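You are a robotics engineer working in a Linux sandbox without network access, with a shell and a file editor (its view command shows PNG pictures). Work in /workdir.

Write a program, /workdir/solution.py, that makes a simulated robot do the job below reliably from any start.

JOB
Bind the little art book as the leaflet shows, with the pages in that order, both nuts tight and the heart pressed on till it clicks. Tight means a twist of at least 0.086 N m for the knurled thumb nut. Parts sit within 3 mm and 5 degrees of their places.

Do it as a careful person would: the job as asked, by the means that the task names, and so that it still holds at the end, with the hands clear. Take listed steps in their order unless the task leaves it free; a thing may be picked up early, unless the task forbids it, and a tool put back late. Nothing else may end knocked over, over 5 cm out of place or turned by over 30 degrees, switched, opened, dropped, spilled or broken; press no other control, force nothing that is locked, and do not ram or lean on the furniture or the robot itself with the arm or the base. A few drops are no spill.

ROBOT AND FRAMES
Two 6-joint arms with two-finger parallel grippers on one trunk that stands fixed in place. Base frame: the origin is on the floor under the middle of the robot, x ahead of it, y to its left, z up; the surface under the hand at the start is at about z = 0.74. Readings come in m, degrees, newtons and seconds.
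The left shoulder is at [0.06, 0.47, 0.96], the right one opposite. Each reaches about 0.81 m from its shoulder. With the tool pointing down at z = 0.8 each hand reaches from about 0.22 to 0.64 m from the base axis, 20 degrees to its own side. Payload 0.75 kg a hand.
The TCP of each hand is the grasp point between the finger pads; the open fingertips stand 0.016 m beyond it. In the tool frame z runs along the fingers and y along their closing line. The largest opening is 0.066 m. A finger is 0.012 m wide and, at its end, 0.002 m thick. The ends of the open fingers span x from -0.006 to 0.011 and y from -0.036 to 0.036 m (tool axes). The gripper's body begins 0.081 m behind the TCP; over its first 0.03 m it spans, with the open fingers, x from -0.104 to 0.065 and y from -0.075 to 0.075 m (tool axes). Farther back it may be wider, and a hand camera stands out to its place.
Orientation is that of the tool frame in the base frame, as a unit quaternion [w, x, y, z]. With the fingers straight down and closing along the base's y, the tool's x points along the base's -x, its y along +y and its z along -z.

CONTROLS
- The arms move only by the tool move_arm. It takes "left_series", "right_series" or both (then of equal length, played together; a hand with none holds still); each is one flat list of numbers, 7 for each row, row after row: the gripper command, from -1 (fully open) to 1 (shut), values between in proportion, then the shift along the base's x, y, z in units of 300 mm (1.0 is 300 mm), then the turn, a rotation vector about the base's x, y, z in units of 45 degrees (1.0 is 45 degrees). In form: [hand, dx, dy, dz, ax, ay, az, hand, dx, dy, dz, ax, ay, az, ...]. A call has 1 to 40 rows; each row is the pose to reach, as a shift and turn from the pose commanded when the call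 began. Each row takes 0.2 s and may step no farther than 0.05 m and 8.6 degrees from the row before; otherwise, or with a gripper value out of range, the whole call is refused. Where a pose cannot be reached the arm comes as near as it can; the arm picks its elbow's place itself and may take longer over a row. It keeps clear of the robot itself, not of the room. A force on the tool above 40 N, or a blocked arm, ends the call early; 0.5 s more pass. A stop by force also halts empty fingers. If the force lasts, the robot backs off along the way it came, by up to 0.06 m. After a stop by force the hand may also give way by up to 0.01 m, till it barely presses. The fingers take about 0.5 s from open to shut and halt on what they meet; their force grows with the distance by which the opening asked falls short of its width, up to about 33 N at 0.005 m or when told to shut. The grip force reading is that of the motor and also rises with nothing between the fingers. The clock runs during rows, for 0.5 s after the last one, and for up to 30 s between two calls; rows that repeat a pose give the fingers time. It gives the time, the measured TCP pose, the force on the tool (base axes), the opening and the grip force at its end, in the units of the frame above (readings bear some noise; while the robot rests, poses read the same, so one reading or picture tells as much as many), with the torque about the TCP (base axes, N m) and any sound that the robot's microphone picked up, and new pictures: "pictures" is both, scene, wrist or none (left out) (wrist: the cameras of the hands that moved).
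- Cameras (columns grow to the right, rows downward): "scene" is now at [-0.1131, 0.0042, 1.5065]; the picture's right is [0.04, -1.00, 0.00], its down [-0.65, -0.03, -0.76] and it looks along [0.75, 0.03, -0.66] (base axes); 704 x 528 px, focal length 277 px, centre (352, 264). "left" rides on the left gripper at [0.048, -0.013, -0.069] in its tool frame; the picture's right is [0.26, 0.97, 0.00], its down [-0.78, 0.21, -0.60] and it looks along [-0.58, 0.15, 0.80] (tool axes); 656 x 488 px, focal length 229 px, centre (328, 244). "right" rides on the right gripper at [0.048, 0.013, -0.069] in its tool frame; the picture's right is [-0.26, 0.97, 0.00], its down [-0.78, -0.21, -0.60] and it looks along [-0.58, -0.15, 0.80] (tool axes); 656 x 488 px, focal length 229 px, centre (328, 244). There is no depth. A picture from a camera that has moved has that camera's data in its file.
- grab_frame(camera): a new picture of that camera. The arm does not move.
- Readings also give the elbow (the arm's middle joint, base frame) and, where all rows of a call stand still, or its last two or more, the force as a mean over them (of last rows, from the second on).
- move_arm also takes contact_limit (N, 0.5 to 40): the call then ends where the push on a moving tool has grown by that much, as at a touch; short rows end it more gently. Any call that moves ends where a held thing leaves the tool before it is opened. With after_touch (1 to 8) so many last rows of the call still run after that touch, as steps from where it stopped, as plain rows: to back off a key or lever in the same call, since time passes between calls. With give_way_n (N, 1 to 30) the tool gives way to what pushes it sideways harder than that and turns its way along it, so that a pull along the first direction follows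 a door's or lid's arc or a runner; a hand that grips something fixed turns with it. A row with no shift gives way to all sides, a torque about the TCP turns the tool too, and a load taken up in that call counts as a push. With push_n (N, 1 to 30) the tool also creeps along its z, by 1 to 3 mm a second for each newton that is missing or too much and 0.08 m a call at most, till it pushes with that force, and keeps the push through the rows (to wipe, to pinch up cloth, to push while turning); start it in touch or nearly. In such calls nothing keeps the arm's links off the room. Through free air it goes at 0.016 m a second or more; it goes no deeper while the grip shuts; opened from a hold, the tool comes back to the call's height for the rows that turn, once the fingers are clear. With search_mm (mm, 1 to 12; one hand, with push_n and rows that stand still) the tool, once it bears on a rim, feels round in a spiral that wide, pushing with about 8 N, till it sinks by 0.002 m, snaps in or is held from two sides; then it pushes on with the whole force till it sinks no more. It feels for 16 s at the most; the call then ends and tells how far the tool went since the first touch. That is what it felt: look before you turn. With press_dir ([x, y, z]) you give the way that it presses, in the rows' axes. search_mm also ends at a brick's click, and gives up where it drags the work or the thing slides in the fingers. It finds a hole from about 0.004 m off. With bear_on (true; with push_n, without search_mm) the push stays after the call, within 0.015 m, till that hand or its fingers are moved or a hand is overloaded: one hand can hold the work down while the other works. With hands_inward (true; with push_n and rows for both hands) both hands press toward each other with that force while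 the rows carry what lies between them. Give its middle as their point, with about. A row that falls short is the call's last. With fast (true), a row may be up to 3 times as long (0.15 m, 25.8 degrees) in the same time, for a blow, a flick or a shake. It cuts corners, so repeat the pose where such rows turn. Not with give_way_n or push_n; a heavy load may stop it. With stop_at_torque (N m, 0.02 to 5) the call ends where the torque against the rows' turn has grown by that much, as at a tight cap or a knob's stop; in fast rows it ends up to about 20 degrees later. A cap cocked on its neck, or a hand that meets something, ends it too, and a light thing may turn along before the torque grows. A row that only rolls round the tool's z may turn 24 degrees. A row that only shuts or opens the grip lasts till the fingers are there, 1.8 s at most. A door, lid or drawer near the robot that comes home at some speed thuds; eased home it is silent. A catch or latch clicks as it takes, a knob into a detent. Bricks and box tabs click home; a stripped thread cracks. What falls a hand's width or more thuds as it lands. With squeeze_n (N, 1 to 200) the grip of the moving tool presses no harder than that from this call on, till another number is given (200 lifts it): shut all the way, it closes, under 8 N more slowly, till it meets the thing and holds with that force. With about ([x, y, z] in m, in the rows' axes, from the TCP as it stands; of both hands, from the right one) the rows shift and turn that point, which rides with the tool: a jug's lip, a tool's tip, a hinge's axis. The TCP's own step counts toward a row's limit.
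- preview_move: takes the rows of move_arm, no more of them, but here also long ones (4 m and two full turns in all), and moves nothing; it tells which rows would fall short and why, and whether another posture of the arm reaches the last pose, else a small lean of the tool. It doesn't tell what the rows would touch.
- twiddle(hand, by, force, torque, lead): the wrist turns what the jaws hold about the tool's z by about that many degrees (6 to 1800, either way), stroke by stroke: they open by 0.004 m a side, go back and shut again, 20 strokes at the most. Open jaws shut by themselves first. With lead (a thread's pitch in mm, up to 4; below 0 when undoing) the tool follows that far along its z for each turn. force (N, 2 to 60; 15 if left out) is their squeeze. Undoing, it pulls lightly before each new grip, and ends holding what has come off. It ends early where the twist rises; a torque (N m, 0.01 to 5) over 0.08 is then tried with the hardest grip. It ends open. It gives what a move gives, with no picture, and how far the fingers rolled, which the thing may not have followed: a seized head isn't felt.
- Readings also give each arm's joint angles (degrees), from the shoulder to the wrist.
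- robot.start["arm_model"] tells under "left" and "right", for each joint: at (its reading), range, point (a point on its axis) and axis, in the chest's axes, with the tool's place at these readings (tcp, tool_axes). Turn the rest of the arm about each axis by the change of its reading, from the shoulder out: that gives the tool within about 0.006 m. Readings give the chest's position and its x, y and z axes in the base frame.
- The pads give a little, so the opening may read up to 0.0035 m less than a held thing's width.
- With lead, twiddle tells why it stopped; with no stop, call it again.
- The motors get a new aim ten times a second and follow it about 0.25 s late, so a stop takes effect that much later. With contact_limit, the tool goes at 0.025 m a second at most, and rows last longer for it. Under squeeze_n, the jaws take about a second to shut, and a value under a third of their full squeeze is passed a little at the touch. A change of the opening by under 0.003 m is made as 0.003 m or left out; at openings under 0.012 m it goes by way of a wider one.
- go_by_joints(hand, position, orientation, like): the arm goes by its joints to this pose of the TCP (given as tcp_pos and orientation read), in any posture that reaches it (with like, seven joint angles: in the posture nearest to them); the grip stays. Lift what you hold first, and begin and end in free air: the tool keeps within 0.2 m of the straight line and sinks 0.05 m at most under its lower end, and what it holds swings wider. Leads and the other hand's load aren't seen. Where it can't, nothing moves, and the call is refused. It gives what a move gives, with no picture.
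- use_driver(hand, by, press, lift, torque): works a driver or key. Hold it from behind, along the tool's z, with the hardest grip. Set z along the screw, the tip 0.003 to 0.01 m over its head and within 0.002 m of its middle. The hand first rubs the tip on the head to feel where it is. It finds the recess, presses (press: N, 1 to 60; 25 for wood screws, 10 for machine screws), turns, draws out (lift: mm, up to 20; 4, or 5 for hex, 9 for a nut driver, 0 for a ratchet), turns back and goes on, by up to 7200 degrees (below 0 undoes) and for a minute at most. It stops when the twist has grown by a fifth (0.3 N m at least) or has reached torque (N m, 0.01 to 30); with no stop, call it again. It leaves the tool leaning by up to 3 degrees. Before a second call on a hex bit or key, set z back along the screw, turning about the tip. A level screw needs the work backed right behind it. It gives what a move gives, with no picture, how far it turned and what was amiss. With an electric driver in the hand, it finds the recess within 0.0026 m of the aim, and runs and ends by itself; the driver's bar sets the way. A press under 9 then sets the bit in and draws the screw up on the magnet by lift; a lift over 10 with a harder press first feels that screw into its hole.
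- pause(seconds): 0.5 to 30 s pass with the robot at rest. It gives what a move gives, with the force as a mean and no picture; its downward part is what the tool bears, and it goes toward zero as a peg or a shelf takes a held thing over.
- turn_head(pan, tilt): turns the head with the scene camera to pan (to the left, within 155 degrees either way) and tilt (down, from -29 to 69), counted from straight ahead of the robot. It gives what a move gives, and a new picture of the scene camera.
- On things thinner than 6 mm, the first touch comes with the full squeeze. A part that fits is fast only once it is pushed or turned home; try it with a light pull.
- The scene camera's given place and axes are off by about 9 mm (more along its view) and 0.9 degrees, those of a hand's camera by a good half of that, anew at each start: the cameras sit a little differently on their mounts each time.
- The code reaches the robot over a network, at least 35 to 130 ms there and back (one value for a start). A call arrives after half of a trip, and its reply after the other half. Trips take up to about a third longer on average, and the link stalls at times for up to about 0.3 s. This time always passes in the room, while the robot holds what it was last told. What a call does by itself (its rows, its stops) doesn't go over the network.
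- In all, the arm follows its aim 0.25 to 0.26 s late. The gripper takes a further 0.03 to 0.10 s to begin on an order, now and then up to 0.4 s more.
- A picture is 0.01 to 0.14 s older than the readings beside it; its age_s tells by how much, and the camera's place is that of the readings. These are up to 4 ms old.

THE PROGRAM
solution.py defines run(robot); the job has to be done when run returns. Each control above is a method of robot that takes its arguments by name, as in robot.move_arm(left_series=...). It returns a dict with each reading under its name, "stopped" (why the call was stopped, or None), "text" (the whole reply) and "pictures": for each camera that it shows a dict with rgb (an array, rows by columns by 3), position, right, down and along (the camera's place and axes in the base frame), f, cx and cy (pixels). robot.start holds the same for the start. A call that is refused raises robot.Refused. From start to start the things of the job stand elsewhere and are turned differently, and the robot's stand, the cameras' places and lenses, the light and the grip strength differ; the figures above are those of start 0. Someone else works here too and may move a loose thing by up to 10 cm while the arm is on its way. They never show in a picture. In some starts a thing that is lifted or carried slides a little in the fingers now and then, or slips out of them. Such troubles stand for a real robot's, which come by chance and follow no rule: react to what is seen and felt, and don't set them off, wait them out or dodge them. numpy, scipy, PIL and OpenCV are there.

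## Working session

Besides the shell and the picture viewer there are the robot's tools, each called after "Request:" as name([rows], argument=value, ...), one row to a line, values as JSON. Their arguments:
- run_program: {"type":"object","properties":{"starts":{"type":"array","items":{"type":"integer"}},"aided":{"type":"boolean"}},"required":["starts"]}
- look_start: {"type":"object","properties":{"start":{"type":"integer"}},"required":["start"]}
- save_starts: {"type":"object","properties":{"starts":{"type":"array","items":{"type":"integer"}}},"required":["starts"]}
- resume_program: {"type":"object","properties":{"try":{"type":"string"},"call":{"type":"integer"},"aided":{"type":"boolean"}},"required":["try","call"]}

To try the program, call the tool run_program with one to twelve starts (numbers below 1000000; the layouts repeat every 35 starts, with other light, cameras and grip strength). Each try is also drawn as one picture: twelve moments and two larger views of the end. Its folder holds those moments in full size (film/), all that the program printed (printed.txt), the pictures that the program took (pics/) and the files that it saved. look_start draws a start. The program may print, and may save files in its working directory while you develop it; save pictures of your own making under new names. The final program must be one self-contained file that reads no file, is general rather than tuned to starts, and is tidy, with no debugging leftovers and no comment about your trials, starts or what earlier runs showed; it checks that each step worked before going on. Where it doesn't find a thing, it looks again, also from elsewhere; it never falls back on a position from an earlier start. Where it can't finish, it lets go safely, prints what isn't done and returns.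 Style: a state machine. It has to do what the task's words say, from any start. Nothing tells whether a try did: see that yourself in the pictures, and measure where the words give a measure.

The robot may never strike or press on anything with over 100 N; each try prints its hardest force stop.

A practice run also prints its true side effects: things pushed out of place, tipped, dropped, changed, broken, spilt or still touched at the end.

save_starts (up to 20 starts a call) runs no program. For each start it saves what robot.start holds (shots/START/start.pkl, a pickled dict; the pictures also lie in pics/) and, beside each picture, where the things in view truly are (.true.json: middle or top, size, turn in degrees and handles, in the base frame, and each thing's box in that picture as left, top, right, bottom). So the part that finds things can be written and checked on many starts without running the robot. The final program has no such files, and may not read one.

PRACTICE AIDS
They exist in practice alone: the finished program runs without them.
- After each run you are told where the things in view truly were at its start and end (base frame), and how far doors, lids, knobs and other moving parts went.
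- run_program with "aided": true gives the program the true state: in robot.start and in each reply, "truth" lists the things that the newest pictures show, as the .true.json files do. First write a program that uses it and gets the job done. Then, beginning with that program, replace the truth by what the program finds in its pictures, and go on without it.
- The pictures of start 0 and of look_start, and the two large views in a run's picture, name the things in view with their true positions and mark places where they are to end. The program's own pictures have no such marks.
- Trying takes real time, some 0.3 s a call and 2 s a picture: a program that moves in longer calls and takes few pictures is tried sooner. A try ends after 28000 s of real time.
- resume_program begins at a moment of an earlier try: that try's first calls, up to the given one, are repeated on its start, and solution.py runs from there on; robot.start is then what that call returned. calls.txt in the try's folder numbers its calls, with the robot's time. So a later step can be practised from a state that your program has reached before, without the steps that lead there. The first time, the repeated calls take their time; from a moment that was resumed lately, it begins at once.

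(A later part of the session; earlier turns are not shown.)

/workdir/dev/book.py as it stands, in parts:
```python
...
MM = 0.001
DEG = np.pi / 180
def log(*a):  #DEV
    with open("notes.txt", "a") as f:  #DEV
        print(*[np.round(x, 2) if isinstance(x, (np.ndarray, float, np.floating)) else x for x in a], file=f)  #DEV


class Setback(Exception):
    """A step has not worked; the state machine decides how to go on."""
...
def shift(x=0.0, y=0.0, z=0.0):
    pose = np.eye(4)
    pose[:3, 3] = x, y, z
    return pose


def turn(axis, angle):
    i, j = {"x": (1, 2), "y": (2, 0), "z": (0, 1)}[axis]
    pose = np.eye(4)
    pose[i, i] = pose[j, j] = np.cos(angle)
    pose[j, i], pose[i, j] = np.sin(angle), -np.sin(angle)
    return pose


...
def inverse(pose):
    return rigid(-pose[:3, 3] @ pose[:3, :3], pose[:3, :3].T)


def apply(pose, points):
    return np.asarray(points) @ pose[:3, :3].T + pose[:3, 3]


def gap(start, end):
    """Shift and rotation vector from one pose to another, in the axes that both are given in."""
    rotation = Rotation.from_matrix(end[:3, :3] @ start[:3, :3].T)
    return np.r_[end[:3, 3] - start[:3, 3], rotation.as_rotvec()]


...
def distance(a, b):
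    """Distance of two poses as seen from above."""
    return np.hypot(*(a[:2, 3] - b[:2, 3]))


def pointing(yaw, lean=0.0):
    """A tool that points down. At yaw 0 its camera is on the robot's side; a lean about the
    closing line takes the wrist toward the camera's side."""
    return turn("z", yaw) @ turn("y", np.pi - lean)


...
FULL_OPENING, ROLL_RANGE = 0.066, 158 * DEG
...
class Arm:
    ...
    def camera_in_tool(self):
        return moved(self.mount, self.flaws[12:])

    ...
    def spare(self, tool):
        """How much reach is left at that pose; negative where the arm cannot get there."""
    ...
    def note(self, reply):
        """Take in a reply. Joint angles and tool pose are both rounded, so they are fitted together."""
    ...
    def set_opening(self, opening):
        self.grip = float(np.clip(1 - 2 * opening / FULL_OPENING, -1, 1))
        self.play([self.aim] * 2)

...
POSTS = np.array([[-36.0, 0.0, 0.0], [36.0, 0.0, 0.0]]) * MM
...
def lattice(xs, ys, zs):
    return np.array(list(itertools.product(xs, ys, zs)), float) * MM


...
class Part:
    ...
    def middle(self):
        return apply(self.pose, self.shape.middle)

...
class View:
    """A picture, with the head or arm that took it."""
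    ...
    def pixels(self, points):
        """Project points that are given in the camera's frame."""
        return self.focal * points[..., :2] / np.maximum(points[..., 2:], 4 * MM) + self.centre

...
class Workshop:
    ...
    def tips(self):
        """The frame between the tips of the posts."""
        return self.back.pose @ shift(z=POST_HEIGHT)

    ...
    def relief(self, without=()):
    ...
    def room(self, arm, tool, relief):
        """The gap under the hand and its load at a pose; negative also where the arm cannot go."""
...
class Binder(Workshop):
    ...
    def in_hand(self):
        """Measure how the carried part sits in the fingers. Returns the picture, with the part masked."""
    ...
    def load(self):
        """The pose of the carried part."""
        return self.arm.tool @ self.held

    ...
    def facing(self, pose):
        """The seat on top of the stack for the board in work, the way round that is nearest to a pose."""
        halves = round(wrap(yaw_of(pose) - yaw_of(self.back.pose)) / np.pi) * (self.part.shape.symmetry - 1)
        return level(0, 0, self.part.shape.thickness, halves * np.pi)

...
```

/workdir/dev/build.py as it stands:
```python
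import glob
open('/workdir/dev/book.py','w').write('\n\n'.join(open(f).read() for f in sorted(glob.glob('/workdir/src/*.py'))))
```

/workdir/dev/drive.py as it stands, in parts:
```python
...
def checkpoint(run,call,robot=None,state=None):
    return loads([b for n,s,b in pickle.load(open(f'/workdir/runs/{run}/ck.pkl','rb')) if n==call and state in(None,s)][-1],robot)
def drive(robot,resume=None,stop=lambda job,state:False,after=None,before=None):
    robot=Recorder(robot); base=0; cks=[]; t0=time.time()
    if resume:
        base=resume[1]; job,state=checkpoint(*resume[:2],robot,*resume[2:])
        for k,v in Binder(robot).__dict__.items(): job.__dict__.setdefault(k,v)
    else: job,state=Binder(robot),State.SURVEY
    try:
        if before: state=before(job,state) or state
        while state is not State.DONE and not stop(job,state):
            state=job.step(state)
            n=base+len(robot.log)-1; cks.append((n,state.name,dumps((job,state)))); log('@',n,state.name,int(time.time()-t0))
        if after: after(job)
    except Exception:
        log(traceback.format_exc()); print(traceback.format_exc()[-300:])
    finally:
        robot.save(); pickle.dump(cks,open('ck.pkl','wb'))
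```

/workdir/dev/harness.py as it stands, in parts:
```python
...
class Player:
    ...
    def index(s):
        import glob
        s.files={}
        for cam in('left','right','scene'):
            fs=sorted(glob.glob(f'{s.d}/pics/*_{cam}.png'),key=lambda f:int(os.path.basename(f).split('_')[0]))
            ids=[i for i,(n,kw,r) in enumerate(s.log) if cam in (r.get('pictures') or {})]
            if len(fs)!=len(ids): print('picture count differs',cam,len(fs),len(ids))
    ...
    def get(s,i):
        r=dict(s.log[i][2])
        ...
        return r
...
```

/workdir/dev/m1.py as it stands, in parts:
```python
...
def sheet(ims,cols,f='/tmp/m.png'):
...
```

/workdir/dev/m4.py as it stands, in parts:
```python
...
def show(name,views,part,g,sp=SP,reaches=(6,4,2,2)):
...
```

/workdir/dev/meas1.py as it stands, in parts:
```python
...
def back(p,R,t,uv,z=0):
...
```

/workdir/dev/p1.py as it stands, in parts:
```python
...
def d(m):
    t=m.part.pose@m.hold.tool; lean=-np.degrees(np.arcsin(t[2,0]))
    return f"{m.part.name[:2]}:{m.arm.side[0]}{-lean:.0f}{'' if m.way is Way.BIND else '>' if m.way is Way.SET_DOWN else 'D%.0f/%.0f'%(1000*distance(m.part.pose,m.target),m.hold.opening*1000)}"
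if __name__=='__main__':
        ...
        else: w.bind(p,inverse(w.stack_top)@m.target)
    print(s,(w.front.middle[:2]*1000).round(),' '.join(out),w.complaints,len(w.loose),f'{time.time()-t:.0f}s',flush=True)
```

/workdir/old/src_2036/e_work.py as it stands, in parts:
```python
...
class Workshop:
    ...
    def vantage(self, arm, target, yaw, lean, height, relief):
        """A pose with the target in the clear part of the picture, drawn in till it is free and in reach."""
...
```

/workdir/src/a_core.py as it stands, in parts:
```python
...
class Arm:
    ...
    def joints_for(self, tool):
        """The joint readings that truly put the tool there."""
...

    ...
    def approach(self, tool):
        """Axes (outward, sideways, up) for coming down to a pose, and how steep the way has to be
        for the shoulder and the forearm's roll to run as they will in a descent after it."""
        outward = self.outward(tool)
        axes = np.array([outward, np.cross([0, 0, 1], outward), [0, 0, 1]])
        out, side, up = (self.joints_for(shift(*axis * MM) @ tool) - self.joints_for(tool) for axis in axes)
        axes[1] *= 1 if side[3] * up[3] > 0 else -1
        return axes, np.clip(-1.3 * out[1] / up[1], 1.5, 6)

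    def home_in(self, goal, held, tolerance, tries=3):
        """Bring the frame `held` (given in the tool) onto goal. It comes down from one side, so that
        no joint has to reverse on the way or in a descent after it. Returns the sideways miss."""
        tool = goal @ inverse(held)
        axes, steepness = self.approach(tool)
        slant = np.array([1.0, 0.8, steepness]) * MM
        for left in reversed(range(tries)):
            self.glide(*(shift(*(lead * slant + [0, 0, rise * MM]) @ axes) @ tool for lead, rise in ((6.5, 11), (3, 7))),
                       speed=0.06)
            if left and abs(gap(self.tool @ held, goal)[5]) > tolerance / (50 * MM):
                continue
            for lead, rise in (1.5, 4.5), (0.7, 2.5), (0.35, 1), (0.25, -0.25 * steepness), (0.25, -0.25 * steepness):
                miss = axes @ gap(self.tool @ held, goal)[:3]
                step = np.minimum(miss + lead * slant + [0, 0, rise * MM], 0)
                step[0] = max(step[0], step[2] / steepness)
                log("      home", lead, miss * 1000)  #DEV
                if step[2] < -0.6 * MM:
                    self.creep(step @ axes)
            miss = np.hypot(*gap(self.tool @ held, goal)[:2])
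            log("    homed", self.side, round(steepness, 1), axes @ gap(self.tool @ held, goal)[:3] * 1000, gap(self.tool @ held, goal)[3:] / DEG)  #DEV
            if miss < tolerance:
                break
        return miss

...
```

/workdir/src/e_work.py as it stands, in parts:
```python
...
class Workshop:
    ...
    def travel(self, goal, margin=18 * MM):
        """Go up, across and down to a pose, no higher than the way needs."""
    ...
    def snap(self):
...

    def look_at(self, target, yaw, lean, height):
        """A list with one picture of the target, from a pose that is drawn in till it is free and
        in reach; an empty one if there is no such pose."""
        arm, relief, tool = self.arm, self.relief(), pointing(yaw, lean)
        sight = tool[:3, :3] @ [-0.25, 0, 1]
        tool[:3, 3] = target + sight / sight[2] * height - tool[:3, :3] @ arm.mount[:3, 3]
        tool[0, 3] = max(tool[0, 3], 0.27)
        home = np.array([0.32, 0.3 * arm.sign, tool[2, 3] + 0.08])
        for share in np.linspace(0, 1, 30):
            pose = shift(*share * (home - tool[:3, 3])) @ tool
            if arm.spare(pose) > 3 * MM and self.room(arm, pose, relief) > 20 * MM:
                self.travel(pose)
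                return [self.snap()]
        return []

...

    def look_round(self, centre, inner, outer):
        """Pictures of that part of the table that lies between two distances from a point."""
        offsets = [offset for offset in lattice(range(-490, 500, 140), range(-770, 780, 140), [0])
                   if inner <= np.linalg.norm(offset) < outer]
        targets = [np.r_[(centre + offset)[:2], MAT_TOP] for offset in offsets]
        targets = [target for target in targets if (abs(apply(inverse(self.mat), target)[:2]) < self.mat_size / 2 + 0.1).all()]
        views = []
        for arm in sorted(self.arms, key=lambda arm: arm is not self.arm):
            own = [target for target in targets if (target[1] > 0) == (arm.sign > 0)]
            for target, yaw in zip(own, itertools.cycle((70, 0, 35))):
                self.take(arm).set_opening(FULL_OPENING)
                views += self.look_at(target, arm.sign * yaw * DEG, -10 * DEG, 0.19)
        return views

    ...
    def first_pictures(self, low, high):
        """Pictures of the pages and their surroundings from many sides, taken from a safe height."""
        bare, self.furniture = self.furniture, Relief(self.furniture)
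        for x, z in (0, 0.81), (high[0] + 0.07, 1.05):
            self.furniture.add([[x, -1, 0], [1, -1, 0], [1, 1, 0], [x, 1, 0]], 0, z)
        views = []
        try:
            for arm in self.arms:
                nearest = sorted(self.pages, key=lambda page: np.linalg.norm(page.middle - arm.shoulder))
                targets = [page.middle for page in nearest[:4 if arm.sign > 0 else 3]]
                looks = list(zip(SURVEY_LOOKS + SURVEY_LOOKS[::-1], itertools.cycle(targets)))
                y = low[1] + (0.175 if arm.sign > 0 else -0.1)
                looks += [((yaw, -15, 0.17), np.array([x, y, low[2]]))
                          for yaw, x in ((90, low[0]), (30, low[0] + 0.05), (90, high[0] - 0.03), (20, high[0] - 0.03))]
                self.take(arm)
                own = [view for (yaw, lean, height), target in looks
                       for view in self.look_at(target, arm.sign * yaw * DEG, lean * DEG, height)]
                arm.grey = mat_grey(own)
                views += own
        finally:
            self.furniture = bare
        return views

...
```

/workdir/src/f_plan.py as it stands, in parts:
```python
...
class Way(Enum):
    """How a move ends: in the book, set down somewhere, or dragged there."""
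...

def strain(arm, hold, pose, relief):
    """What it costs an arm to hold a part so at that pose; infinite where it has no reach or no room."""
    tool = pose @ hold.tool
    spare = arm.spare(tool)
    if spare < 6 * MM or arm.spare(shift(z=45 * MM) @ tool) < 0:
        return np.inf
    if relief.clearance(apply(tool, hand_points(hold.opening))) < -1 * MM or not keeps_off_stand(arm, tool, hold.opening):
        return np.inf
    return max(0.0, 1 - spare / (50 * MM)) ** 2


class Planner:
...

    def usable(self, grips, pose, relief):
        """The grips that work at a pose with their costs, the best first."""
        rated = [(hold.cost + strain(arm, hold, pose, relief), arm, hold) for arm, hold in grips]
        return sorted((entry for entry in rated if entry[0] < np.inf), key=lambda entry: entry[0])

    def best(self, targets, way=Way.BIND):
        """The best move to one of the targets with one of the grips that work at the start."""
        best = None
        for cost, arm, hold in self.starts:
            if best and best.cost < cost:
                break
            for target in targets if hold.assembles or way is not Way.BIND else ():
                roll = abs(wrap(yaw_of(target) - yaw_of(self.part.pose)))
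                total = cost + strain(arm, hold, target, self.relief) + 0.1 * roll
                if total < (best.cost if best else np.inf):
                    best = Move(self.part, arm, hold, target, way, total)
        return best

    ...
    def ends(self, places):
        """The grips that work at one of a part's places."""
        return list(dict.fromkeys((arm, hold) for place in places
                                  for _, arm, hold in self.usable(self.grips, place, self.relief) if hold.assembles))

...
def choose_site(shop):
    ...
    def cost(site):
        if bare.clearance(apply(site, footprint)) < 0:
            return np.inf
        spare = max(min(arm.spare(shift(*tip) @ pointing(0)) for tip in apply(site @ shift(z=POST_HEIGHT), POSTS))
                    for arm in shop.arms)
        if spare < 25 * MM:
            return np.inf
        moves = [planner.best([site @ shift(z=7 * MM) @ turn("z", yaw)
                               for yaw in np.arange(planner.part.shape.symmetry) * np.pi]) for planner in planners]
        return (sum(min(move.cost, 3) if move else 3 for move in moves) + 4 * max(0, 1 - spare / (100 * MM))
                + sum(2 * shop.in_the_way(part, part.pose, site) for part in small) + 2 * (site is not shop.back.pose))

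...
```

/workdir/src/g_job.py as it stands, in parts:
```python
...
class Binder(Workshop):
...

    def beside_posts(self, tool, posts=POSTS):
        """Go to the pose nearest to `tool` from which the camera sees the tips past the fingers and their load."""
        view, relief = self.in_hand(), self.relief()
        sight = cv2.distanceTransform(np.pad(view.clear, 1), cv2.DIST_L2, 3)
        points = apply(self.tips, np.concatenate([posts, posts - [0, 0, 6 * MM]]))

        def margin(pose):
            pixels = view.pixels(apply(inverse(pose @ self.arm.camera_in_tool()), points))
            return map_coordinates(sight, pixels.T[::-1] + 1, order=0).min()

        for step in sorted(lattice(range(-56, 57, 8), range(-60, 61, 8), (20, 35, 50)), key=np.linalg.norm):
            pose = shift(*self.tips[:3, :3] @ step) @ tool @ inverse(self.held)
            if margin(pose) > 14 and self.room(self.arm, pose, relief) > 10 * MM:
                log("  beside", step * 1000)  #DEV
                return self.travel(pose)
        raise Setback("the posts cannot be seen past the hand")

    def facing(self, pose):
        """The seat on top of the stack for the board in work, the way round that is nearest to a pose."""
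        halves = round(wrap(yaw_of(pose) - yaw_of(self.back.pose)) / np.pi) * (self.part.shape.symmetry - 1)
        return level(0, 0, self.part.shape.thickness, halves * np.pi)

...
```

```bash
cd /workdir && grep  "examine back" runs/033_start0/notes.txt | cut -c1-150 | head -24; cat > dev/v1.py <<'E'
from m1 import *
from drive import checkpoint
import book; book.log=lambda *a: print(*[np.round(x, 2) if isinstance(x, (np.ndarray, float, np.floating)) else x for x in a])
def at(run,call,state=None):
    """job at a checkpoint with a Player that goes on from there"""
    import glob; run=glob.glob(f'/workdir/runs/{run}*')[0].split('/')[-1]
    P=Player(f'/workdir/runs/{run}'); cks=pickle.load(open(f'/workdir/runs/{run}/ck.pkl','rb')); base=cks[-1][0]-len(P.log)+1
    base=int(open(f'/workdir/runs/{run}/base').read()) if os.path.exists(f'/workdir/runs/{run}/base') else 0
    P.i=call-base; P.base=base; job,st=checkpoint(run,call,P,state); return job,st,P
def views(job,P,a,b):
    arms={x.side:x for x in job.arms}; V={}
    for i,(n,kw,r) in enumerate(P.log):
        if 'left_grip_width' in r and i+P.base<=b:
            for x in job.arms: x.opening=r[x.side+'_grip_width']
        if a<=i+P.base<=b and n=='grab_frame' and kw['camera']!='scene': V[i+P.base]=View(P.get(i)['pictures'][kw['camera']],arms[kw['camera']])
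    return V
def truth(P,i,*names): return [t for t in P.log[i-P.base][2].get('truth',[]) if any(n in t['name'] for n in names)]
import os
E
sed -i "s/        robot.save(); pickle.dump/        open('base','w').write(str(base)); robot.save(); pickle.dump/" dev/drive.py
cd dev && python3 - <<'E'
from v1 import *
job,st,P=at('033',260); V=views(job,P,78,84); V2=views(job,P,260,262)
j2,_,_=at('033',78); p=j2.back
ims=[cv2.resize(v.rgb,(492,366)) for v in [*V.values(),*V2.values()]]
v=job.in_hand(); ims.append(cv2.resize(v.rgb*(0.5+0.5*v.clear[...,None]),(492,366)))
sheet(ims,2)
E
```

```text
   examine back cover 6 352 0.84 3.57 [642.73 189.4  751.82] [ -1.83   0.45 -94.11]
   examine back cover 2 91 0.82 0.0 [640.   196.84 758.3 ] [ 20.54  -0.19 -94.45]
   examine back cover 3 120 0.86 2.8 [643.19 189.19 751.41] [ -0.9   -0.17 -94.45]
   examine back cover 2 79 0.71 0.0 [643.33 196.13 751.67] [  1.67   0.55 -94.46]
   examine back cover 3 90 0.62 0.02 [643.89 196.61 751.15] [ -0.07   0.98 -94.21]
   examine back cover 3 56 0.34 0.01 [457.31 241.56 755.19] [-0.19  1.96 90.49]
   examine back cover 4 71 0.26 0.13 [634.64 343.92 748.44] [ 3.37 -4.01 94.  ]
   examine back cover 3 17 0.1 0.58 [558.59 174.26 757.07] [  0.36   1.05 144.98]
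   examine back cover 2 43 0.31 0.0 [499.26 386.54 750.49] [12.5   1.78  3.19]
   examine back cover 4 80 0.27 0.0 [568.17 250.87 757.9 ] [   6.37   -0.49 -178.44]
   examine back cover 3 90 0.62 0.02 [643.89 196.61 751.15] [ -0.07   0.98 -94.21]
   examine back cover 4 51 0.24 0.01 [457.5  276.96 754.14] [ 4.71  0.28 89.62]
   examine back cover 4 79 0.28 0.26 [628.86 356.16 756.  ] [ 3.79 10.22  3.75]
   examine back cover 2 37 0.27 0.0 [499.24 386.05 751.67] [6.39 1.29 2.42]
   examine back cover 3 16 0.09 0.56 [559.01 174.39 756.57] [  1.9   -0.91 145.32]
   examine back cover 4 91 0.3 0.07 [597.87 281.81 760.51] [  5.17   0.15 -86.59]
   examine back cover 2 39 0.27 0.01 [440.93 309.72 754.8 ] [ -0.48   0.36 -90.32]
   examine back cover 3 90 0.62 0.02 [643.89 196.61 751.15] [ -0.07   0.98 -94.21]
   examine back cover 4 51 0.24 0.01 [457.5  276.96 754.14] [ 4.71  0.28 89.62]
   examine back cover 4 79 0.28 0.26 [628.86 356.16 756.  ] [ 3.79 10.22  3.75]
   examine back cover 2 37 0.27 0.0 [499.24 386.05 751.67] [6.39 1.29 2.42]
   examine back cover 3 16 0.09 0.56 [559.01 174.39 756.57] [  1.9   -0.91 145.32]
   examine back cover 4 91 0.3 0.07 [597.87 281.81 760.51] [  5.17   0.15 -86.59]
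   examine back cover 2 39 0.27 0.01 [440.93 309.72 754.8 ] [ -0.48   0.36 -90.32]
  in hand 70 0.95 [-0.2  -0.01  0.07] [ 0.05 -0.06 -0.6 ][ WARN:0@0.513] global loadsave.cpp:1063 imwrite_ Unsupported depth image for selected encoder is fallbacked to CV_8U.
```

View /tmp/m.png

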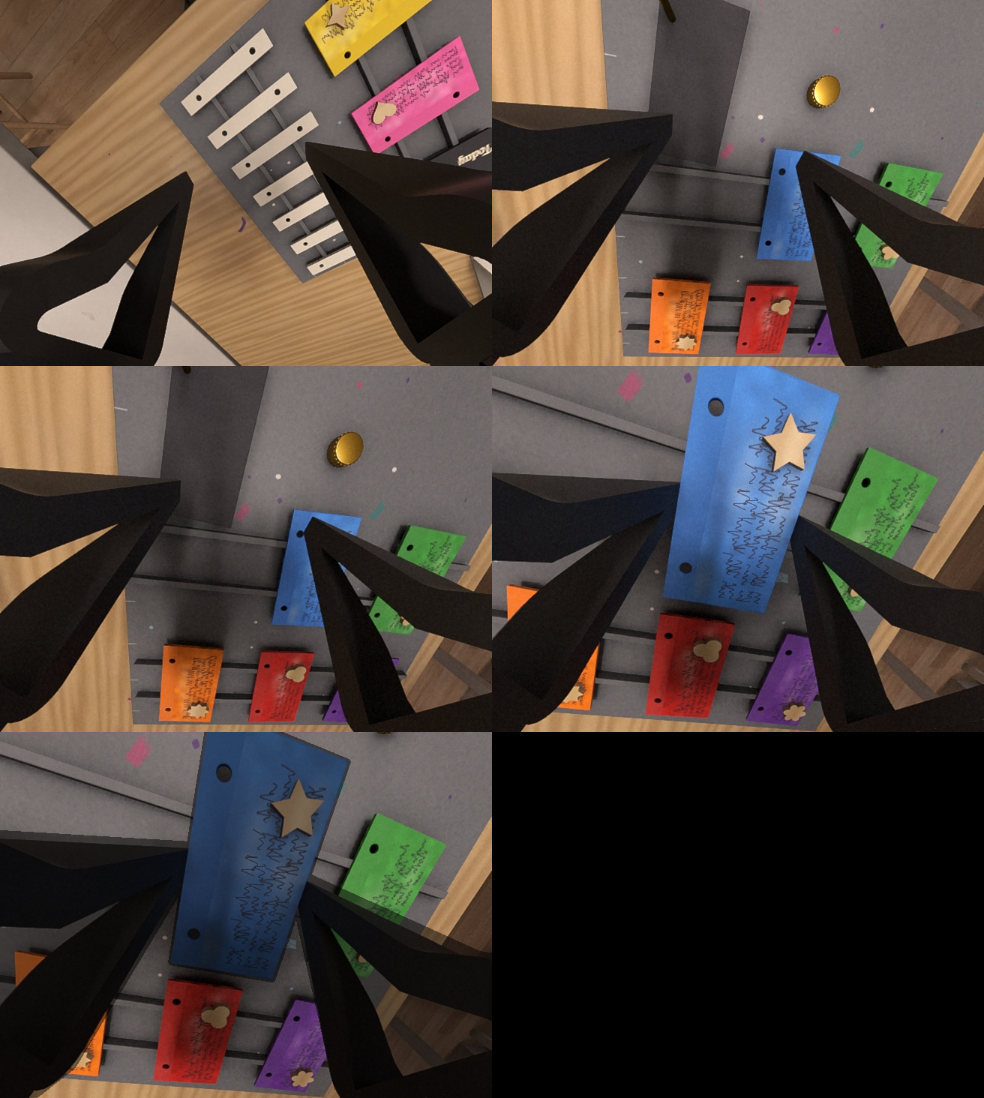

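```bash
cd /workdir/dev && python3 - <<'E'
from v1 import *
job,st,P=at('033',260); self=job
view=job.in_hand(); relief=job.relief(); over=job.facing(job.move.target); tool=job.tips@over
sight = cv2.distanceTransform(np.pad(view.clear, 1), cv2.DIST_L2, 3)
points = apply(self.tips, np.concatenate([POSTS, POSTS - [0, 0, 6 * MM]]))
R=[]
for step in lattice(range(-56, 57, 8), range(-60, 61, 8), (20, 35, 50)):
    pose = shift(*self.tips[:3, :3] @ step) @ tool @ inverse(self.held)
    px=view.pixels(apply(inverse(pose @ self.arm.camera_in_tool()), points))
    R.append((map_coordinates(sight, px.T[::-1] + 1, order=0).min(),*(step*1000),self.room(self.arm,pose,relief)*1000,job.arm.spare(pose)*1000))
print(np.array(sorted(R)[::-1][:6]))
E
grep -h beside ../runs/02[12]*/notes.txt | sort | uniq -c
```

```text
  in hand 70 0.95 [-0.2  -0.01  0.07] [ 0.05 -0.06 -0.6 ]
[[  5.73  24.   -20.    20.    70.35 120.8 ]
 [  5.73  24.   -28.    50.   100.39 120.85]
 [  5.73  16.   -20.    20.    66.07 121.39]
 [  5.73   8.   -20.    20.    56.   119.62]
 [  5.06  24.   -28.    35.    85.39 123.73]
 [  4.11  16.   -28.    50.    96.1  126.64]]
      2   beside [ 32. -36.  20.]
      5   beside [ 32. -44.  20.]
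      3   beside [ 40. -44.  50.]
      3   beside [ 48. -36.  20.]
      2   beside [ 48. -44.  20.]
      1   beside [48. 28. 20.]
```

```bash
cd /workdir/dev && python3 - <<'E'
from v1 import *
job,st,P=at('033',260); self=job
view=job.in_hand(); relief=job.relief(); over=job.facing(job.move.target); tool=job.tips@over
print(view.focal,(job.arm.flaws[12:15]*1000),job.arm.flaws[15:]/DEG)
sight = cv2.distanceTransform(np.pad(view.clear, 1), cv2.DIST_L2, 3)
points = apply(self.tips, np.concatenate([POSTS, POSTS - [0, 0, 6 * MM]]))
for z in (10,20,35,50,70,90):
  R=[]
  for step in lattice(range(-80, 81, 4), range(-80, 81, 4), [z]):
    pose = shift(*self.tips[:3, :3] @ step) @ tool @ inverse(self.held)
    px=view.pixels(apply(inverse(pose @ self.arm.camera_in_tool()), points))
    R.append((map_coordinates(sight, px.T[::-1] + 1, order=0).min(),*(step*1000),*px[:2].ravel()))
  R=np.array(R); print(R[R[:,0].argmax()], 'nearest>10',[r for r in sorted(R[R[:,0]>10][:,:4],key=lambda r:np.linalg.norm(r[1:]))[:1]])
E
```

```text
  in hand 70 0.95 [-0.2  -0.01  0.07] [ 0.05 -0.06 -0.6 ]
229.3 [-10.6    3.92   4.19] [ 0.64 -0.07  0.01]
[ 14.32  16.    68.    10.   394.08 314.27 450.11 168.58] nearest>10 [array([ 10.54,  16.  , -20.  ,  10.  ])]
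[ 12.29  16.    72.    20.   394.1  304.75 444.8  171.23] nearest>10 [array([12.29, 16.  , 72.  , 20.  ])]
[ 14.32 -52.    80.    35.   439.   182.9  499.09  23.99] nearest>10 [array([10.38, 20.  , 80.  , 35.  ])]
[  6.14  20.   -28.    50.   222.81 254.98 240.58 129.04] nearest>10 []
[  3.82  20.   -32.    70.   226.81 243.85 242.78 133.09] nearest>10 []
[  8.6  -52.   -40.    90.   238.48 134.51 256.21   7.63] nearest>10 []
```

```bash
cd /workdir && python3 - <<'E'
def sub(f,a,b):
    s=open(f).read(); assert s.count(a)==1,(f,a,s.count(a)); open(f,'w').write(s.replace(a,b))
f='src/g_job.py'
s=open(f).read()
a=s.index('    def beside_posts('); b=s.index('    def facing(')
s=s[:a]+'''    def beside_posts(self, goal, posts=POSTS):
        """Bring the load near a goal, to where the camera sees the tips past it and past the fingers."""
        view, relief = self.in_hand(), self.relief()
        sight = cv2.distanceTransform(np.pad(view.clear, 1), cv2.DIST_L2, 3)
        points = apply(self.tips, np.concatenate([posts, posts - [0, 0, 6 * MM]]))
        steps, options = lattice(range(-90, 91, 6), range(-78, 79, 6), (20, 35, 50)), []
        for yaw in np.arange(-30, 31, 15):
            tool = goal @ turn("z", yaw * DEG) @ inverse(self.held)
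            pixels = view.pixels(apply(inverse(tool @ self.arm.camera_in_tool()), points - steps[:, None]))
            margins = map_coordinates(sight, pixels.T[::-1] + 1, order=0).min(0)
            costs = np.linalg.norm(steps, axis=1) / MM + abs(yaw) + 8 * np.maximum(0, 14 - margins)
            options += [(cost, shift(*step) @ tool) for cost, step in zip(costs, steps)]
        for cost, pose in sorted(options, key=lambda option: option[0]):
            if self.arm.spare(pose) > 5 * MM and self.room(self.arm, pose, relief) > 10 * MM:
                log("  beside", cost, gap(goal, pose @ self.held)[:3] * 1000, gap(goal, pose @ self.held)[5] / DEG)  #DEV
                return self.travel(pose)
        raise Setback("the hand cannot get near the posts")

'''+s[b:]
open(f,'w').write(s)
f='src/e_work.py'
s=open(f).read()
a=s.index('    def look_at('); b=s.index('    def look_round(')
s=s[:a]+'''    def vantage(self, target, yaw, lean, height, relief):
        """A pose that has the target in the clear part of the picture, drawn in till it is free and
        in reach. Returns how far it had to be drawn in, and the pose."""
        arm, tool = self.arm, pointing(yaw, lean)
        sight = tool[:3, :3] @ [-0.25, 0, 1]
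        tool[:3, 3] = target + sight / sight[2] * height - tool[:3, :3] @ arm.mount[:3, 3]
        start = shift(max(0, 0.27 - tool[0, 3])) @ tool
        way = np.array([0.32, 0.3 * arm.sign, tool[2, 3] + 0.08]) - start[:3, 3]
        for share in np.linspace(0, 1, 30):
            pose = shift(*share * way) @ start
            if arm.spare(pose) > 3 * MM and self.room(arm, pose, relief) > 20 * MM:
                return distance(pose, tool), pose
        return np.inf, None

    def look_at(self, target, yaw, lean, height, leeway=25 * MM):
        """A list with one picture of the target, or an empty one if there is no pose for it. Where
        the hand cannot stand as asked, within some leeway, it looks outward from its shoulder."""
        relief, bearing = self.relief(), np.arctan2(*(target - self.arm.shoulder)[1::-1])
        options = []
        for stance in (yaw, lean), (bearing, 0.0), (bearing, 15 * DEG), (bearing, 30 * DEG):
            options.append(self.vantage(target, *stance, height, relief))
            if options[-1][0] < leeway:
                break
        _, pose = min(options, key=lambda option: option[0])
        if pose is None:
            return []
        self.travel(pose)
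        return [self.snap()]

    def close_views(self, target, tool):
        """Two pictures of a point, taken with the open hand turned about as in that pose."""
        yaw, lean = np.arctan2(-tool[0, 1], tool[1, 1]), np.clip(-np.arcsin(tool[2, 0]), -45 * DEG, 10 * DEG)
        self.arm.set_opening(FULL_OPENING)
        return [view for side, height in ((1, 0.15), (-1, 0.135))
                for view in self.look_at(target + side * 25 * MM * tool[:3, 1], yaw, lean, height)]

'''+s[b:]
s=s.replace('self.look_at(target, arm.sign * yaw * DEG, lean * DEG, height)]','self.look_at(target, arm.sign * yaw * DEG, lean * DEG, height, leeway=0.3)]').replace('self.look_at(target, arm.sign * yaw * DEG, -10 * DEG, 0.19)','self.look_at(target, arm.sign * yaw * DEG, -10 * DEG, 0.19, leeway=0.05)')
open(f,'w').write(s)
E
python3 dev/build.py; cd dev; python3 - <<'E'
from v1 import *
import time
job,st,P=at('033',260); job.travel=lambda p:None; t=time.time()
job.beside_posts(job.tips@job.facing(job.move.target)); print(time.time()-t)
E
cat > ../solution.py <<'E'
import sys; sys.path.insert(0,'/workdir/dev')
from drive import *
def run(robot):
    drive(robot,("033_start0",260),stop=lambda job,state:job.setbacks>=2)
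E
```

```text
  in hand 70 0.95 [-0.2  -0.01  0.07] [ 0.05 -0.06 -0.6 ]
  beside 88.98 [-24. -24.  20.] -0.0
0.12813305854797363
```

Request:
resume_program(try="033_start0", call=260, aided=true)

```text
start 0: the program ran to its end; ended at 506 s after 93 calls; force stops 0; side effects: bind strip0 is still touched; picture: runs/034_start0/film.png
truly, at the start (base frame, m): back cover middle [0.631, 0.186, 0.777], turned -95.0 degrees; painted page middle [0.528, 0.272, 0.756], turned -87.0 degrees; spacer strip middle [0.401, -0.226, 0.755], turned -89.0 degrees; painted page middle [0.424, 0.415, 0.756], turned -91.0 degrees; spacer strip middle [0.447, -0.225, 0.755], turned -89.0 degrees; painted page middle [0.536, -0.078, 0.756], turned -87.0 degrees; spacer strip middle [0.493, -0.224, 0.755], turned -89.0 degrees; painted page middle [0.624, 0.42, 0.756], turned -91.0 degrees; spacer strip middle [0.539, -0.223, 0.755], turned -89.0 degrees; painted page middle [0.436, -0.08, 0.756], turned -87.0 degrees; spacer strip middle [0.585, -0.221, 0.755], turned -89.0 degrees; painted page middle [0.428, 0.27, 0.756], turned -91.0 degrees; spacer strip middle [0.631, -0.22, 0.755], turned -89.0 degrees; painted page middle [0.524, 0.417, 0.756], turned -87.0 degrees; spacer strip middle [0.677, -0.219, 0.755], turned -89.0 degrees; front cover middle [0.636, -0.075, 0.757], turned -89.0 degrees
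truly, at the end (base frame, m): back cover middle [0.424, 0.079, 0.777], turned -90.0 degrees; painted page middle [0.424, 0.079, 0.755], turned -90.0 degrees; spacer strip middle [0.443, 0.08, 0.808], turned -89.0 degrees; painted page middle [0.424, 0.415, 0.756], turned -91.0 degrees; spacer strip middle [0.447, -0.225, 0.755], turned -89.0 degrees; painted page middle [0.536, -0.078, 0.756], turned -87.0 degrees; spacer strip middle [0.493, -0.224, 0.755], turned -89.0 degrees; painted page middle [0.624, 0.42, 0.756], turned -91.0 degrees; spacer strip middle [0.539, -0.223, 0.755], turned -89.0 degrees; painted page middle [0.436, -0.08, 0.756], turned -87.0 degrees; painted page middle [0.428, 0.27, 0.756], turned -91.0 degrees; painted page middle [0.524, 0.417, 0.756], turned -87.0 degrees; spacer strip middle [0.677, -0.219, 0.755], turned -89.0 degrees; front cover middle [0.636, -0.075, 0.757], turned -89.0 degrees; knurled thumb nut middle [0.471, 0.163, 0.752], turned 33.0 degrees; knurled thumb nut middle [0.532, 0.171, 0.752], turned 138.0 degrees
```

```bash
cd /workdir && cat > dev/show.sh <<'E'
#!/bin/bash
# show.sh run [extra pattern to drop]
grep -v "  home \|examine\|lifted\|seen\|sunk\|gripped${2:+\|$2}" /workdir/runs/$1*/notes.txt | cut -c1-${W:-150}
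E
dev/show.sh 034
```

```text
  in hand 70 0.95 [-0.21  0.    0.1 ] [ 0.03 -0.19 -0.58]
  beside 95.54 [-36. -18.  20.] -15.0
  in hand 68 0.92 [ 0.07  0.23 -0.22] [-0.29  0.42 -0.  ]
  posts 25 0.74 [-0.46  0.09 -0.12] 0.19
  book 13 0.87 [-0.07  0.24 -0.  ] [-0.6  -0.42 -0.39]
    homed left 1.9 [ 0.16 -0.21  0.77] [-0.28 -0.41  0.15]
@ 282 SEAT 11
  seated 75 0.82 [ 0.09 -0.85  0.12] [ 0.18 -0.22 -0.4 ]
  posts 12 0.35 [-0.05  0.38 -0.19] -0.18
@ 284 PLAN 12
PLAN spacer right best [ 394.5  -221.94  757.  ] [426.56  84.01 761.5 ] 0.92
@ 284 LOOK 12
@ 290 PICK 17
    homed right 1.5 [ 0.26  0.36 -0.18] [ 0.21 -0.12  0.23]
@ 301 THREAD 21
  in hand 54 0.96 [ 0.19 -0.29  1.2 ] [-0.55 -0.52  0.36]
  beside 54.7 [-36. -36.  20.] -0.0
  in hand 43 0.78 [ 0.01 -0.08 -0.14] [0.07 0.11 0.01]
  posts 23 0.68 [ 0.85 -0.12 -0.31] 0.73
  book 38 0.79 [-0.51 -0.55  1.13] [-0.82 -0.33 -0.74]
    homed right 5.5 [-0.64  0.03 -3.93] [-0.67  0.39  0.15]
    homed right 5.5 [-0.34  0.3  -1.72] [-0.6   0.39  0.17]
  caught 13.97 [-1.64 -0.61 -4.01] [0.  1.7 0.8]
  caught 9.04 [-1.02  1.62  0.96] [-3.5 -4.6  0. ]
  caught 10.1 [-2.97  0.6  -0.12] [-1.9 -3.3  0.8]
  caught 7.18 [-3.41  0.73  2.82] [-2.8 -2.5  0.4]
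  caught 5.01 [-3.79  0.86  4.97] [-2.1 -1.   1.3]
SETBACK THREAD Setback('the holes have missed the posts') 
@ 325 RECOVER 45
@ 326 THREAD 46
  in hand 44 0.79 [-0.04 -0.06  0.03] [-0.38  0.36 -0.23]
  beside 55.35 [-30. -42.  20.] -0.0
  in hand 44 0.79 [0.01 0.04 0.01] [-0.1  -0.04  0.  ]
  posts 2 0.06 [ 0.14 -0.08  0.01] 0.11
  book 34 0.74 [ 3.07 -1.4   0.9 ] [-0.58 -0.72 -0.43]
  book 34 0.74 [ 3.07 -1.4   0.9 ] [-0.58 -0.72 -0.43]
  posts 15 0.44 [ 0.46  0.68 -0.51] -0.28
    homed right 5.3 [0.02 1.64 0.23] [-0.36  0.39  0.49]
    homed right 5.3 [ 0.96  0.35 -2.43] [-0.34  0.21  0.22]
    homed right 5.3 [ 0.17  1.6  -1.35] [-0.31  0.18  0.22]
  caught 12.73 [-1.68  0.46 -2.77] [ 3.3  3.7 -1.2]
  caught 11.43 [-1.86  0.37 -1.5 ] [3.3 3.2 1.1]
  caught 12.84 [-4.35  0.53 -2.89] [-0.8 -1.7  0.3]
  caught 10.43 [-4.71  0.04 -0.46] [1.6 1.1 1. ]
  caught 10.19 [-4.28 -0.85 -0.2 ] [-0.9 -1.7  2.1]
SETBACK THREAD Setback('the holes have missed the posts') 
@ 353 RECOVER 66
```

```bash
cd /workdir/dev && grep -B1 -A22 "book 38" ../runs/034_start0/notes.txt | grep home | cut -c1-100; python3 - <<'E'
from v1 import *
job,st,P=at('034',301); arm=job.arm; print(arm.flaws[:6]/DEG, arm.flaws[6:9]*1000, {k:(v/DEG).round(2) for k,v in arm.extra_lag.items()})
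for i in range(303,326):
    n,kw,r=P.log[i-P.base]
    if n!='move_arm': print(i,n); continue
    arm.note(r); rows=np.array(kw['right_series']).reshape(-1,7)
    print(i,len(rows),(rows[-1,1:4]*300).round(1),(arm.joints/DEG).round(2),(arm.tool[:3,3]*1000).round(1),round(arm.spare(arm.tool)*1000),r['right_force'])
E
```

```text
      home 1.5 [ -2.86  -1.88 -22.78]
      home 0.7 [ -2.11  -0.91 -14.91]
      home 0.35 [ 0.62 -0.43 -4.5 ]
      home 0.25 [ 1.34 -0.56 -2.79]
      home 0.25 [ 0.72 -0.49 -3.22]
    homed right 5.5 [-0.64  0.03 -3.93] [-0.67  0.39  0.15]
      home 1.5 [ -3.92  -1.81 -26.85]
      home 0.7 [ -1.76  -1.62 -13.18]
      home 0.35 [ 0.31 -0.25 -5.09]
      home 0.25 [ 0.34  0.03 -5.09]
      home 0.25 [-0.35  0.16 -1.82]
    homed right 5.5 [-0.34  0.3  -1.72] [-0.6   0.39  0.17]
[-0.9  -0.15  0.02  3.47  1.94 -1.33] [ 0.51 -0.49  1.65] {1: array([ 0.1 , -0.06,  0.09, -0.01, -0.12,  0.13]), -1: array([-0.15, -0.08,  0.14,  0.06, -0.05, -0.06])}
303 11 [ -2.5 278.6  46. ] [ 51.63  44.88  68.81  23.84  44.5  125.24] [390.7  39.1 840.1] 64 [-3.5, -3.8, 0.9]
304 grab_frame
305 10 [43.4 37.  22.7] [ 51.2   58.71  41.3   19.74  57.06 131.23] [428.   78.5 843. ] 10 [4.5, 6.6, -1.9]
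306 1 [ -0.5  -1.6 -10.1] [ 51.1   58.69  42.94  20.23  55.36 130.35] [428.3  77.3 835.1] 12 [3.9, 6.1, -1.3]
307 1 [-0.7 -1.4 -8.6] [ 51.07  58.67  44.96  20.67  53.66 129.52] [426.9  74.9 824.7] 15 [6.2, 6.6, -1.6]
308 1 [ 0.1 -0.1 -1.6] [ 51.08  58.58  45.47  20.78  53.29 129.33] [426.3  74.5 823. ] 16 [3.5, 6.3, -1.5]
309 1 [ 0.3 -0.3 -2.8] [ 51.07  58.55  45.51  20.89  53.09 129.33] [426.7  74.9 823.4] 16 [3.5, 4.1, -1.8]
310 1 [ 0.2 -0.2 -3.2] [ 51.02  58.56  45.46  20.99  52.76 129.02] [428.   75.5 824.1] 16 [1.1, 4.7, 0.0]
311 8 [ 0.7  3.5 26.4] [ 51.23  58.62  40.73  19.52  57.47 131.64] [428.7  79.3 847.1] 9 [3.7, 4.9, -0.3]
312 1 [ -1.3  -2.4 -14.2] [ 51.2   58.68  43.29  20.18  55.01 130.4 ] [427.5  77.5 833.4] 13 [4.1, 5.3, -0.8]
313 1 [ 0.1 -1.6 -6.9] [ 51.06  58.62  44.98  20.66  53.59 129.52] [427.2  75.  825.3] 15 [5.6, 6.3, -1.3]
314 1 [-0.  -0.  -2.2] [ 51.03  58.61  44.99  20.69  53.61 129.41] [427.4  74.8 825.3] 15 [2.1, 2.3, -0.8]
315 1 [-0.  -0.  -5.1] [ 51.02  58.67  45.64  21.02  52.53 128.92] [427.9  75.2 822. ] 16 [2.4, 5.2, -0.3]
316 1 [-0.1 -0.1 -1.8] [ 51.01  58.68  45.65  21.01  52.53 128.92] [428.   75.1 821.9] 16 [0.1, 0.9, -0.6]
317 1 [-0. -0. -4.] [ 50.97  58.63  45.68  21.09  52.19 128.8 ] [429.1  75.6 822.6] 16 [0.0, 1.7, 0.8]
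318 12 [0. 0. 0.] [ 50.94  58.63  46.65  21.2   51.66 128.03] [427.9  73.5 817.2] 18 [-1.5, -1.3, -1.1]
319 1 [-0. -0. -4.] [ 50.93  58.62  46.54  21.05  51.68 128.35] [428.5  73.5 817.7] 18 [-3.5, -4.6, 0.0]
320 12 [0. 0. 0.] [ 50.88  58.6   46.53  21.13  51.36 128.01] [429.9  74.  818.5] 17 [-2.1, -2.1, 0.2]
321 1 [-0. -0. -4.] [ 50.89  58.6   46.52  21.09  51.14 128.12] [430.4  74.4 818.7] 17 [-1.9, -3.3, 0.8]
322 12 [0. 0. 0.] [ 50.8   58.71  46.85  21.48  50.66 127.27] [430.8  74.2 816.4] 18 [0.9, -0.5, 1.0]
323 1 [-0. -0. -4.] [ 50.8   58.78  46.84  21.52  50.58 127.36] [430.9  74.3 815.8] 18 [-2.8, -2.5, 0.4]
324 12 [0. 0. 0.] [ 50.81  58.87  47.02  21.42  50.46 127.61] [430.6  73.6 813.6] 18 [-3.8, -4.8, 0.6]
325 1 [-0. -0. -4.] [ 50.83  58.88  47.04  21.39  50.17 127.72] [431.2  74.1 813.6] 18 [-2.1, -1.0, 1.3]
```

```bash
cd /workdir && python3 - <<'E'
def sub(f,a,b):
    s=open(f).read(); assert s.count(a)==1,(f,a,s.count(a)); open(f,'w').write(s.replace(a,b))
f='src/a_core.py'
sub(f,'''        out, side, up = (self.joints_for(shift(*axis * MM) @ tool) - self.joints_for(tool) for axis in axes)
        axes[1] *= 1 if side[3] * up[3] > 0 else -1
        return axes, np.clip(-1.3 * out[1] / up[1], 1.5, 6)
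''','''        above = shift(*np.array([2, 0, 20]) * MM @ axes) @ tool
        out, side, up = (self.joints_for(above) - self.joints_for(shift(*-axis * MM) @ above) for axis in axes)
        axes[1] *= 1 if side[3] * up[3] > 0 else -1
        return axes, np.clip(1.3 * out[1] / max(-up[1], 1e-5), 1.5, 30)
''')
sub(f,'slant = np.array([1.0, 0.8, steepness]) * MM','slant = np.array([min(1, 4 / steepness), 0.8, min(4, steepness)]) * MM')
sub(f,'for lead, rise in (1.5, 4.5), (0.7, 2.5), (0.35, 1), (0.25, -0.25 * steepness), (0.25, -0.25 * steepness):','for lead, rise in (1.5, 4.5), (0.7, 2.5), (0.35, 1), *[(0.25, -0.25 * min(4, steepness))] * 2:')
f='src/f_plan.py'
sub(f,'''def strain(arm, hold, pose, relief):
    """What it costs an arm to hold a part so at that pose; infinite where it has no reach or no room."""
    tool = pose @ hold.tool
    spare = arm.spare(tool)
    if spare < 6 * MM or''','''def strain(arm, hold, pose, relief, fine=False):
    """What it costs an arm to hold a part so at that pose; infinite where it has no reach or no room.
    A nearly stretched arm is too coarse for fine work."""
    tool = pose @ hold.tool
    spare = arm.spare(tool) - 24 * MM * fine
    if spare < 6 * MM or''')
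sub(f,'''    def usable(self, grips, pose, relief):
        """The grips that work at a pose with their costs, the best first."""
        rated = [(hold.cost + strain(arm, hold, pose, relief), arm, hold)''','''    def usable(self, grips, pose, relief, fine=False):
        """The grips that work at a pose with their costs, the best first."""
        rated = [(hold.cost + strain(arm, hold, pose, relief, fine), arm, hold)''')
sub(f,'total = cost + strain(arm, hold, target, self.relief) + 0.1 * roll','total = cost + strain(arm, hold, target, self.relief, way is Way.BIND) + 0.1 * roll')
sub(f,'in self.usable(self.grips, place, self.relief) if hold.assembles))','in self.usable(self.grips, place, self.relief, True) if hold.assembles))')
sub(f,'if spare < 25 * MM:','if spare < 33 * MM:')
s=open('dev/p1.py').read()
s=s.replace("""return f"{m.part.name[:2]}:{m.arm.side[0]}{-lean:.0f}""","""return f"{m.part.name[:2]}:{m.arm.side[0]}{-lean:.0f}{'(%.0f)'%(1000*m.arm.spare(m.target@m.hold.tool)) if m.way is Way.BIND and m.arm.spare(m.target@m.hold.tool)<.05 else ''}""").replace("(w.front.middle[:2]*1000).round()","(w.back.middle[:2]*1000).round()")
open('dev/p1.py','w').write(s)
E
python3 dev/build.py; python3 dev/p1.py 0 1 2 5 6 8 14 15 16 18 19
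```

```text
0 [448. 141.] ba:l30 bl:l20 sp:r-0D10/66 sp:r-0D10/66 sp:r-0D10/66 sp:r-0D10/66 sp:r-0D10/66 sp:r-0D10/66 sp:r-0D10/66 sp:r-0D10/66 sp:r-0D10/66 sp:r-0D10/66 sp:r-0D10/66 sp:r-0D10/66 sp:r-0D10/66 sp:r-0D10/66 sp:r-0D10/66 sp:r-0D10/66 sp:r-0D10/66 sp:r-0D10/66 sp:r-0D10/66 sp:r-0D10/66 sp:r-0D10/66 sp:r-0D10/66 sp:r-0D10/66 sp:r-0D10/66 sp:r-0D10/66 sp:r-0D10/66 sp:r-0D10/66 sp:r-0D10/66 sp:r-0D10/66 sp:r-0D10/66 sp:r-0D10/66 sp:r-0D10/66 sp:r-0D10/66 sp:r-0D10/66 sp:r-0D10/66 sp:r-0D10/66 sp:r-0D10/66 sp:r-0D10/66 [] 17 396s
1 [296.  72.] ba:l15 bl:l20 sp:r20 pu:l20 sp:r20 pi:r20 sp:r20 or:l20 sp:r20 ye:r20 sp:r20 gr:l20 sp:r20 re:l20 sp:r20 fr:r20 nu:l-0 nu:l-0 he:l-0 [] 0 9s
2 [317.  89.] nu:l-0> nu:l-0> he:l5> ba:l-0 bl:l20 sp:r25 pu:l20 sp:r25 pi:r20 sp:r25 or:l20 sp:r25 ye:l20 sp:r25 gr:l20 sp:r25 re:l20 sp:r25 fr:r25 nu:l-0 nu:l-0 he:l-0 [] 0 10s
5 [309.  73.] nu:l-0> ba:l-0 bl:l20 sp:r20 pu:l20 sp:r20 pi:r20 sp:r20 or:l20 sp:r20 ye:l20 sp:r20 gr:l20 sp:r20 re:l20 sp:r20 fr:r20 nu:l-0 nu:l-0 he:l-0 [] 0 9s
6 [357.  50.] nu:l-0> ba:l-0 bl:l20 sp:r20(47) pu:l20 sp:r20(47) pi:r20 sp:r20(47) or:l20 sp:r20(47) ye:r20 sp:r20(47) gr:l20 sp:r20(46) re:l20 sp:r25 fr:r40 nu:l-0 nu:l30> nu:l-0(37) he:l-0 [] 0 8s
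8 [350. 105.] ba:l15 bl:l20 sp:r35(49) pu:l20 sp:r35(49) pi:l20 sp:r35(50) or:l20 sp:r35(50) ye:l20 sp:r35(50) gr:l20 sp:r35(50) re:l20 sp:r40 fr:r-35D80/18 fr:l30 nu:l-0 nu:l-0 he:l-0 [] 0 10s
14 [333.  48.] ba:l-0 bl:l20 sp:r20 pu:l20 sp:r20 pi:r20 sp:r20 or:l20 sp:r20 ye:r20 sp:r20 gr:l20 sp:r20 re:l20 sp:r20 fr:r20 nu:l15> nu:l-0 nu:l15> nu:l-0(48) he:l-25> he:l-0 [] 0 12s
15 [270. 106.] ba:l-0 bl:l20(49) sp:r20(48) pu:l20 sp:r20(48) pi:l20 sp:r20(48) or:l20 sp:r20(47) ye:l20 sp:r20(47) gr:l20 sp:r20(47) re:l20 sp:r5D30/66 sp:r25 fr:r20 nu:l-0 nu:l-0 he:l-0 [] 0 11s
16 [286. 134.] ba:l-0 bl:l20 sp:l20(47) pu:l20 sp:l25 pi:l15 sp:r35 or:l20 sp:r35 ye:l20 sp:r35 gr:l20 sp:r35 re:l20 sp:r35 fr:l20 nu:l-0 nu:l-0 he:l-0 [] 0 10s
18 [464. 267.] ba:l-0 bl:l20 sp:l20 pu:l20 sp:l25 pi:l20 sp:l30 or:l20 sp:l35 ye:l20 sp:r20> sp:l20 gr:l20 sp:r20> sp:l20 re:l20 sp:r35> sp:l20 fr:l25 nu:l-0 nu:l-0 he:l-0 [] 0 13s
19 [331. 256.] ba:l-0 bl:l20 sp:l20 pu:l20 sp:l25 pi:l20 sp:l35 or:l20 sp:r20> sp:l20 ye:l20 sp:r20> sp:l20 gr:l20 sp:r25> sp:l20 re:l20 sp:l-45> sp:l20 fr:l30 nu:l-0 nu:l-0 he:l-0 [] 0 15s
```

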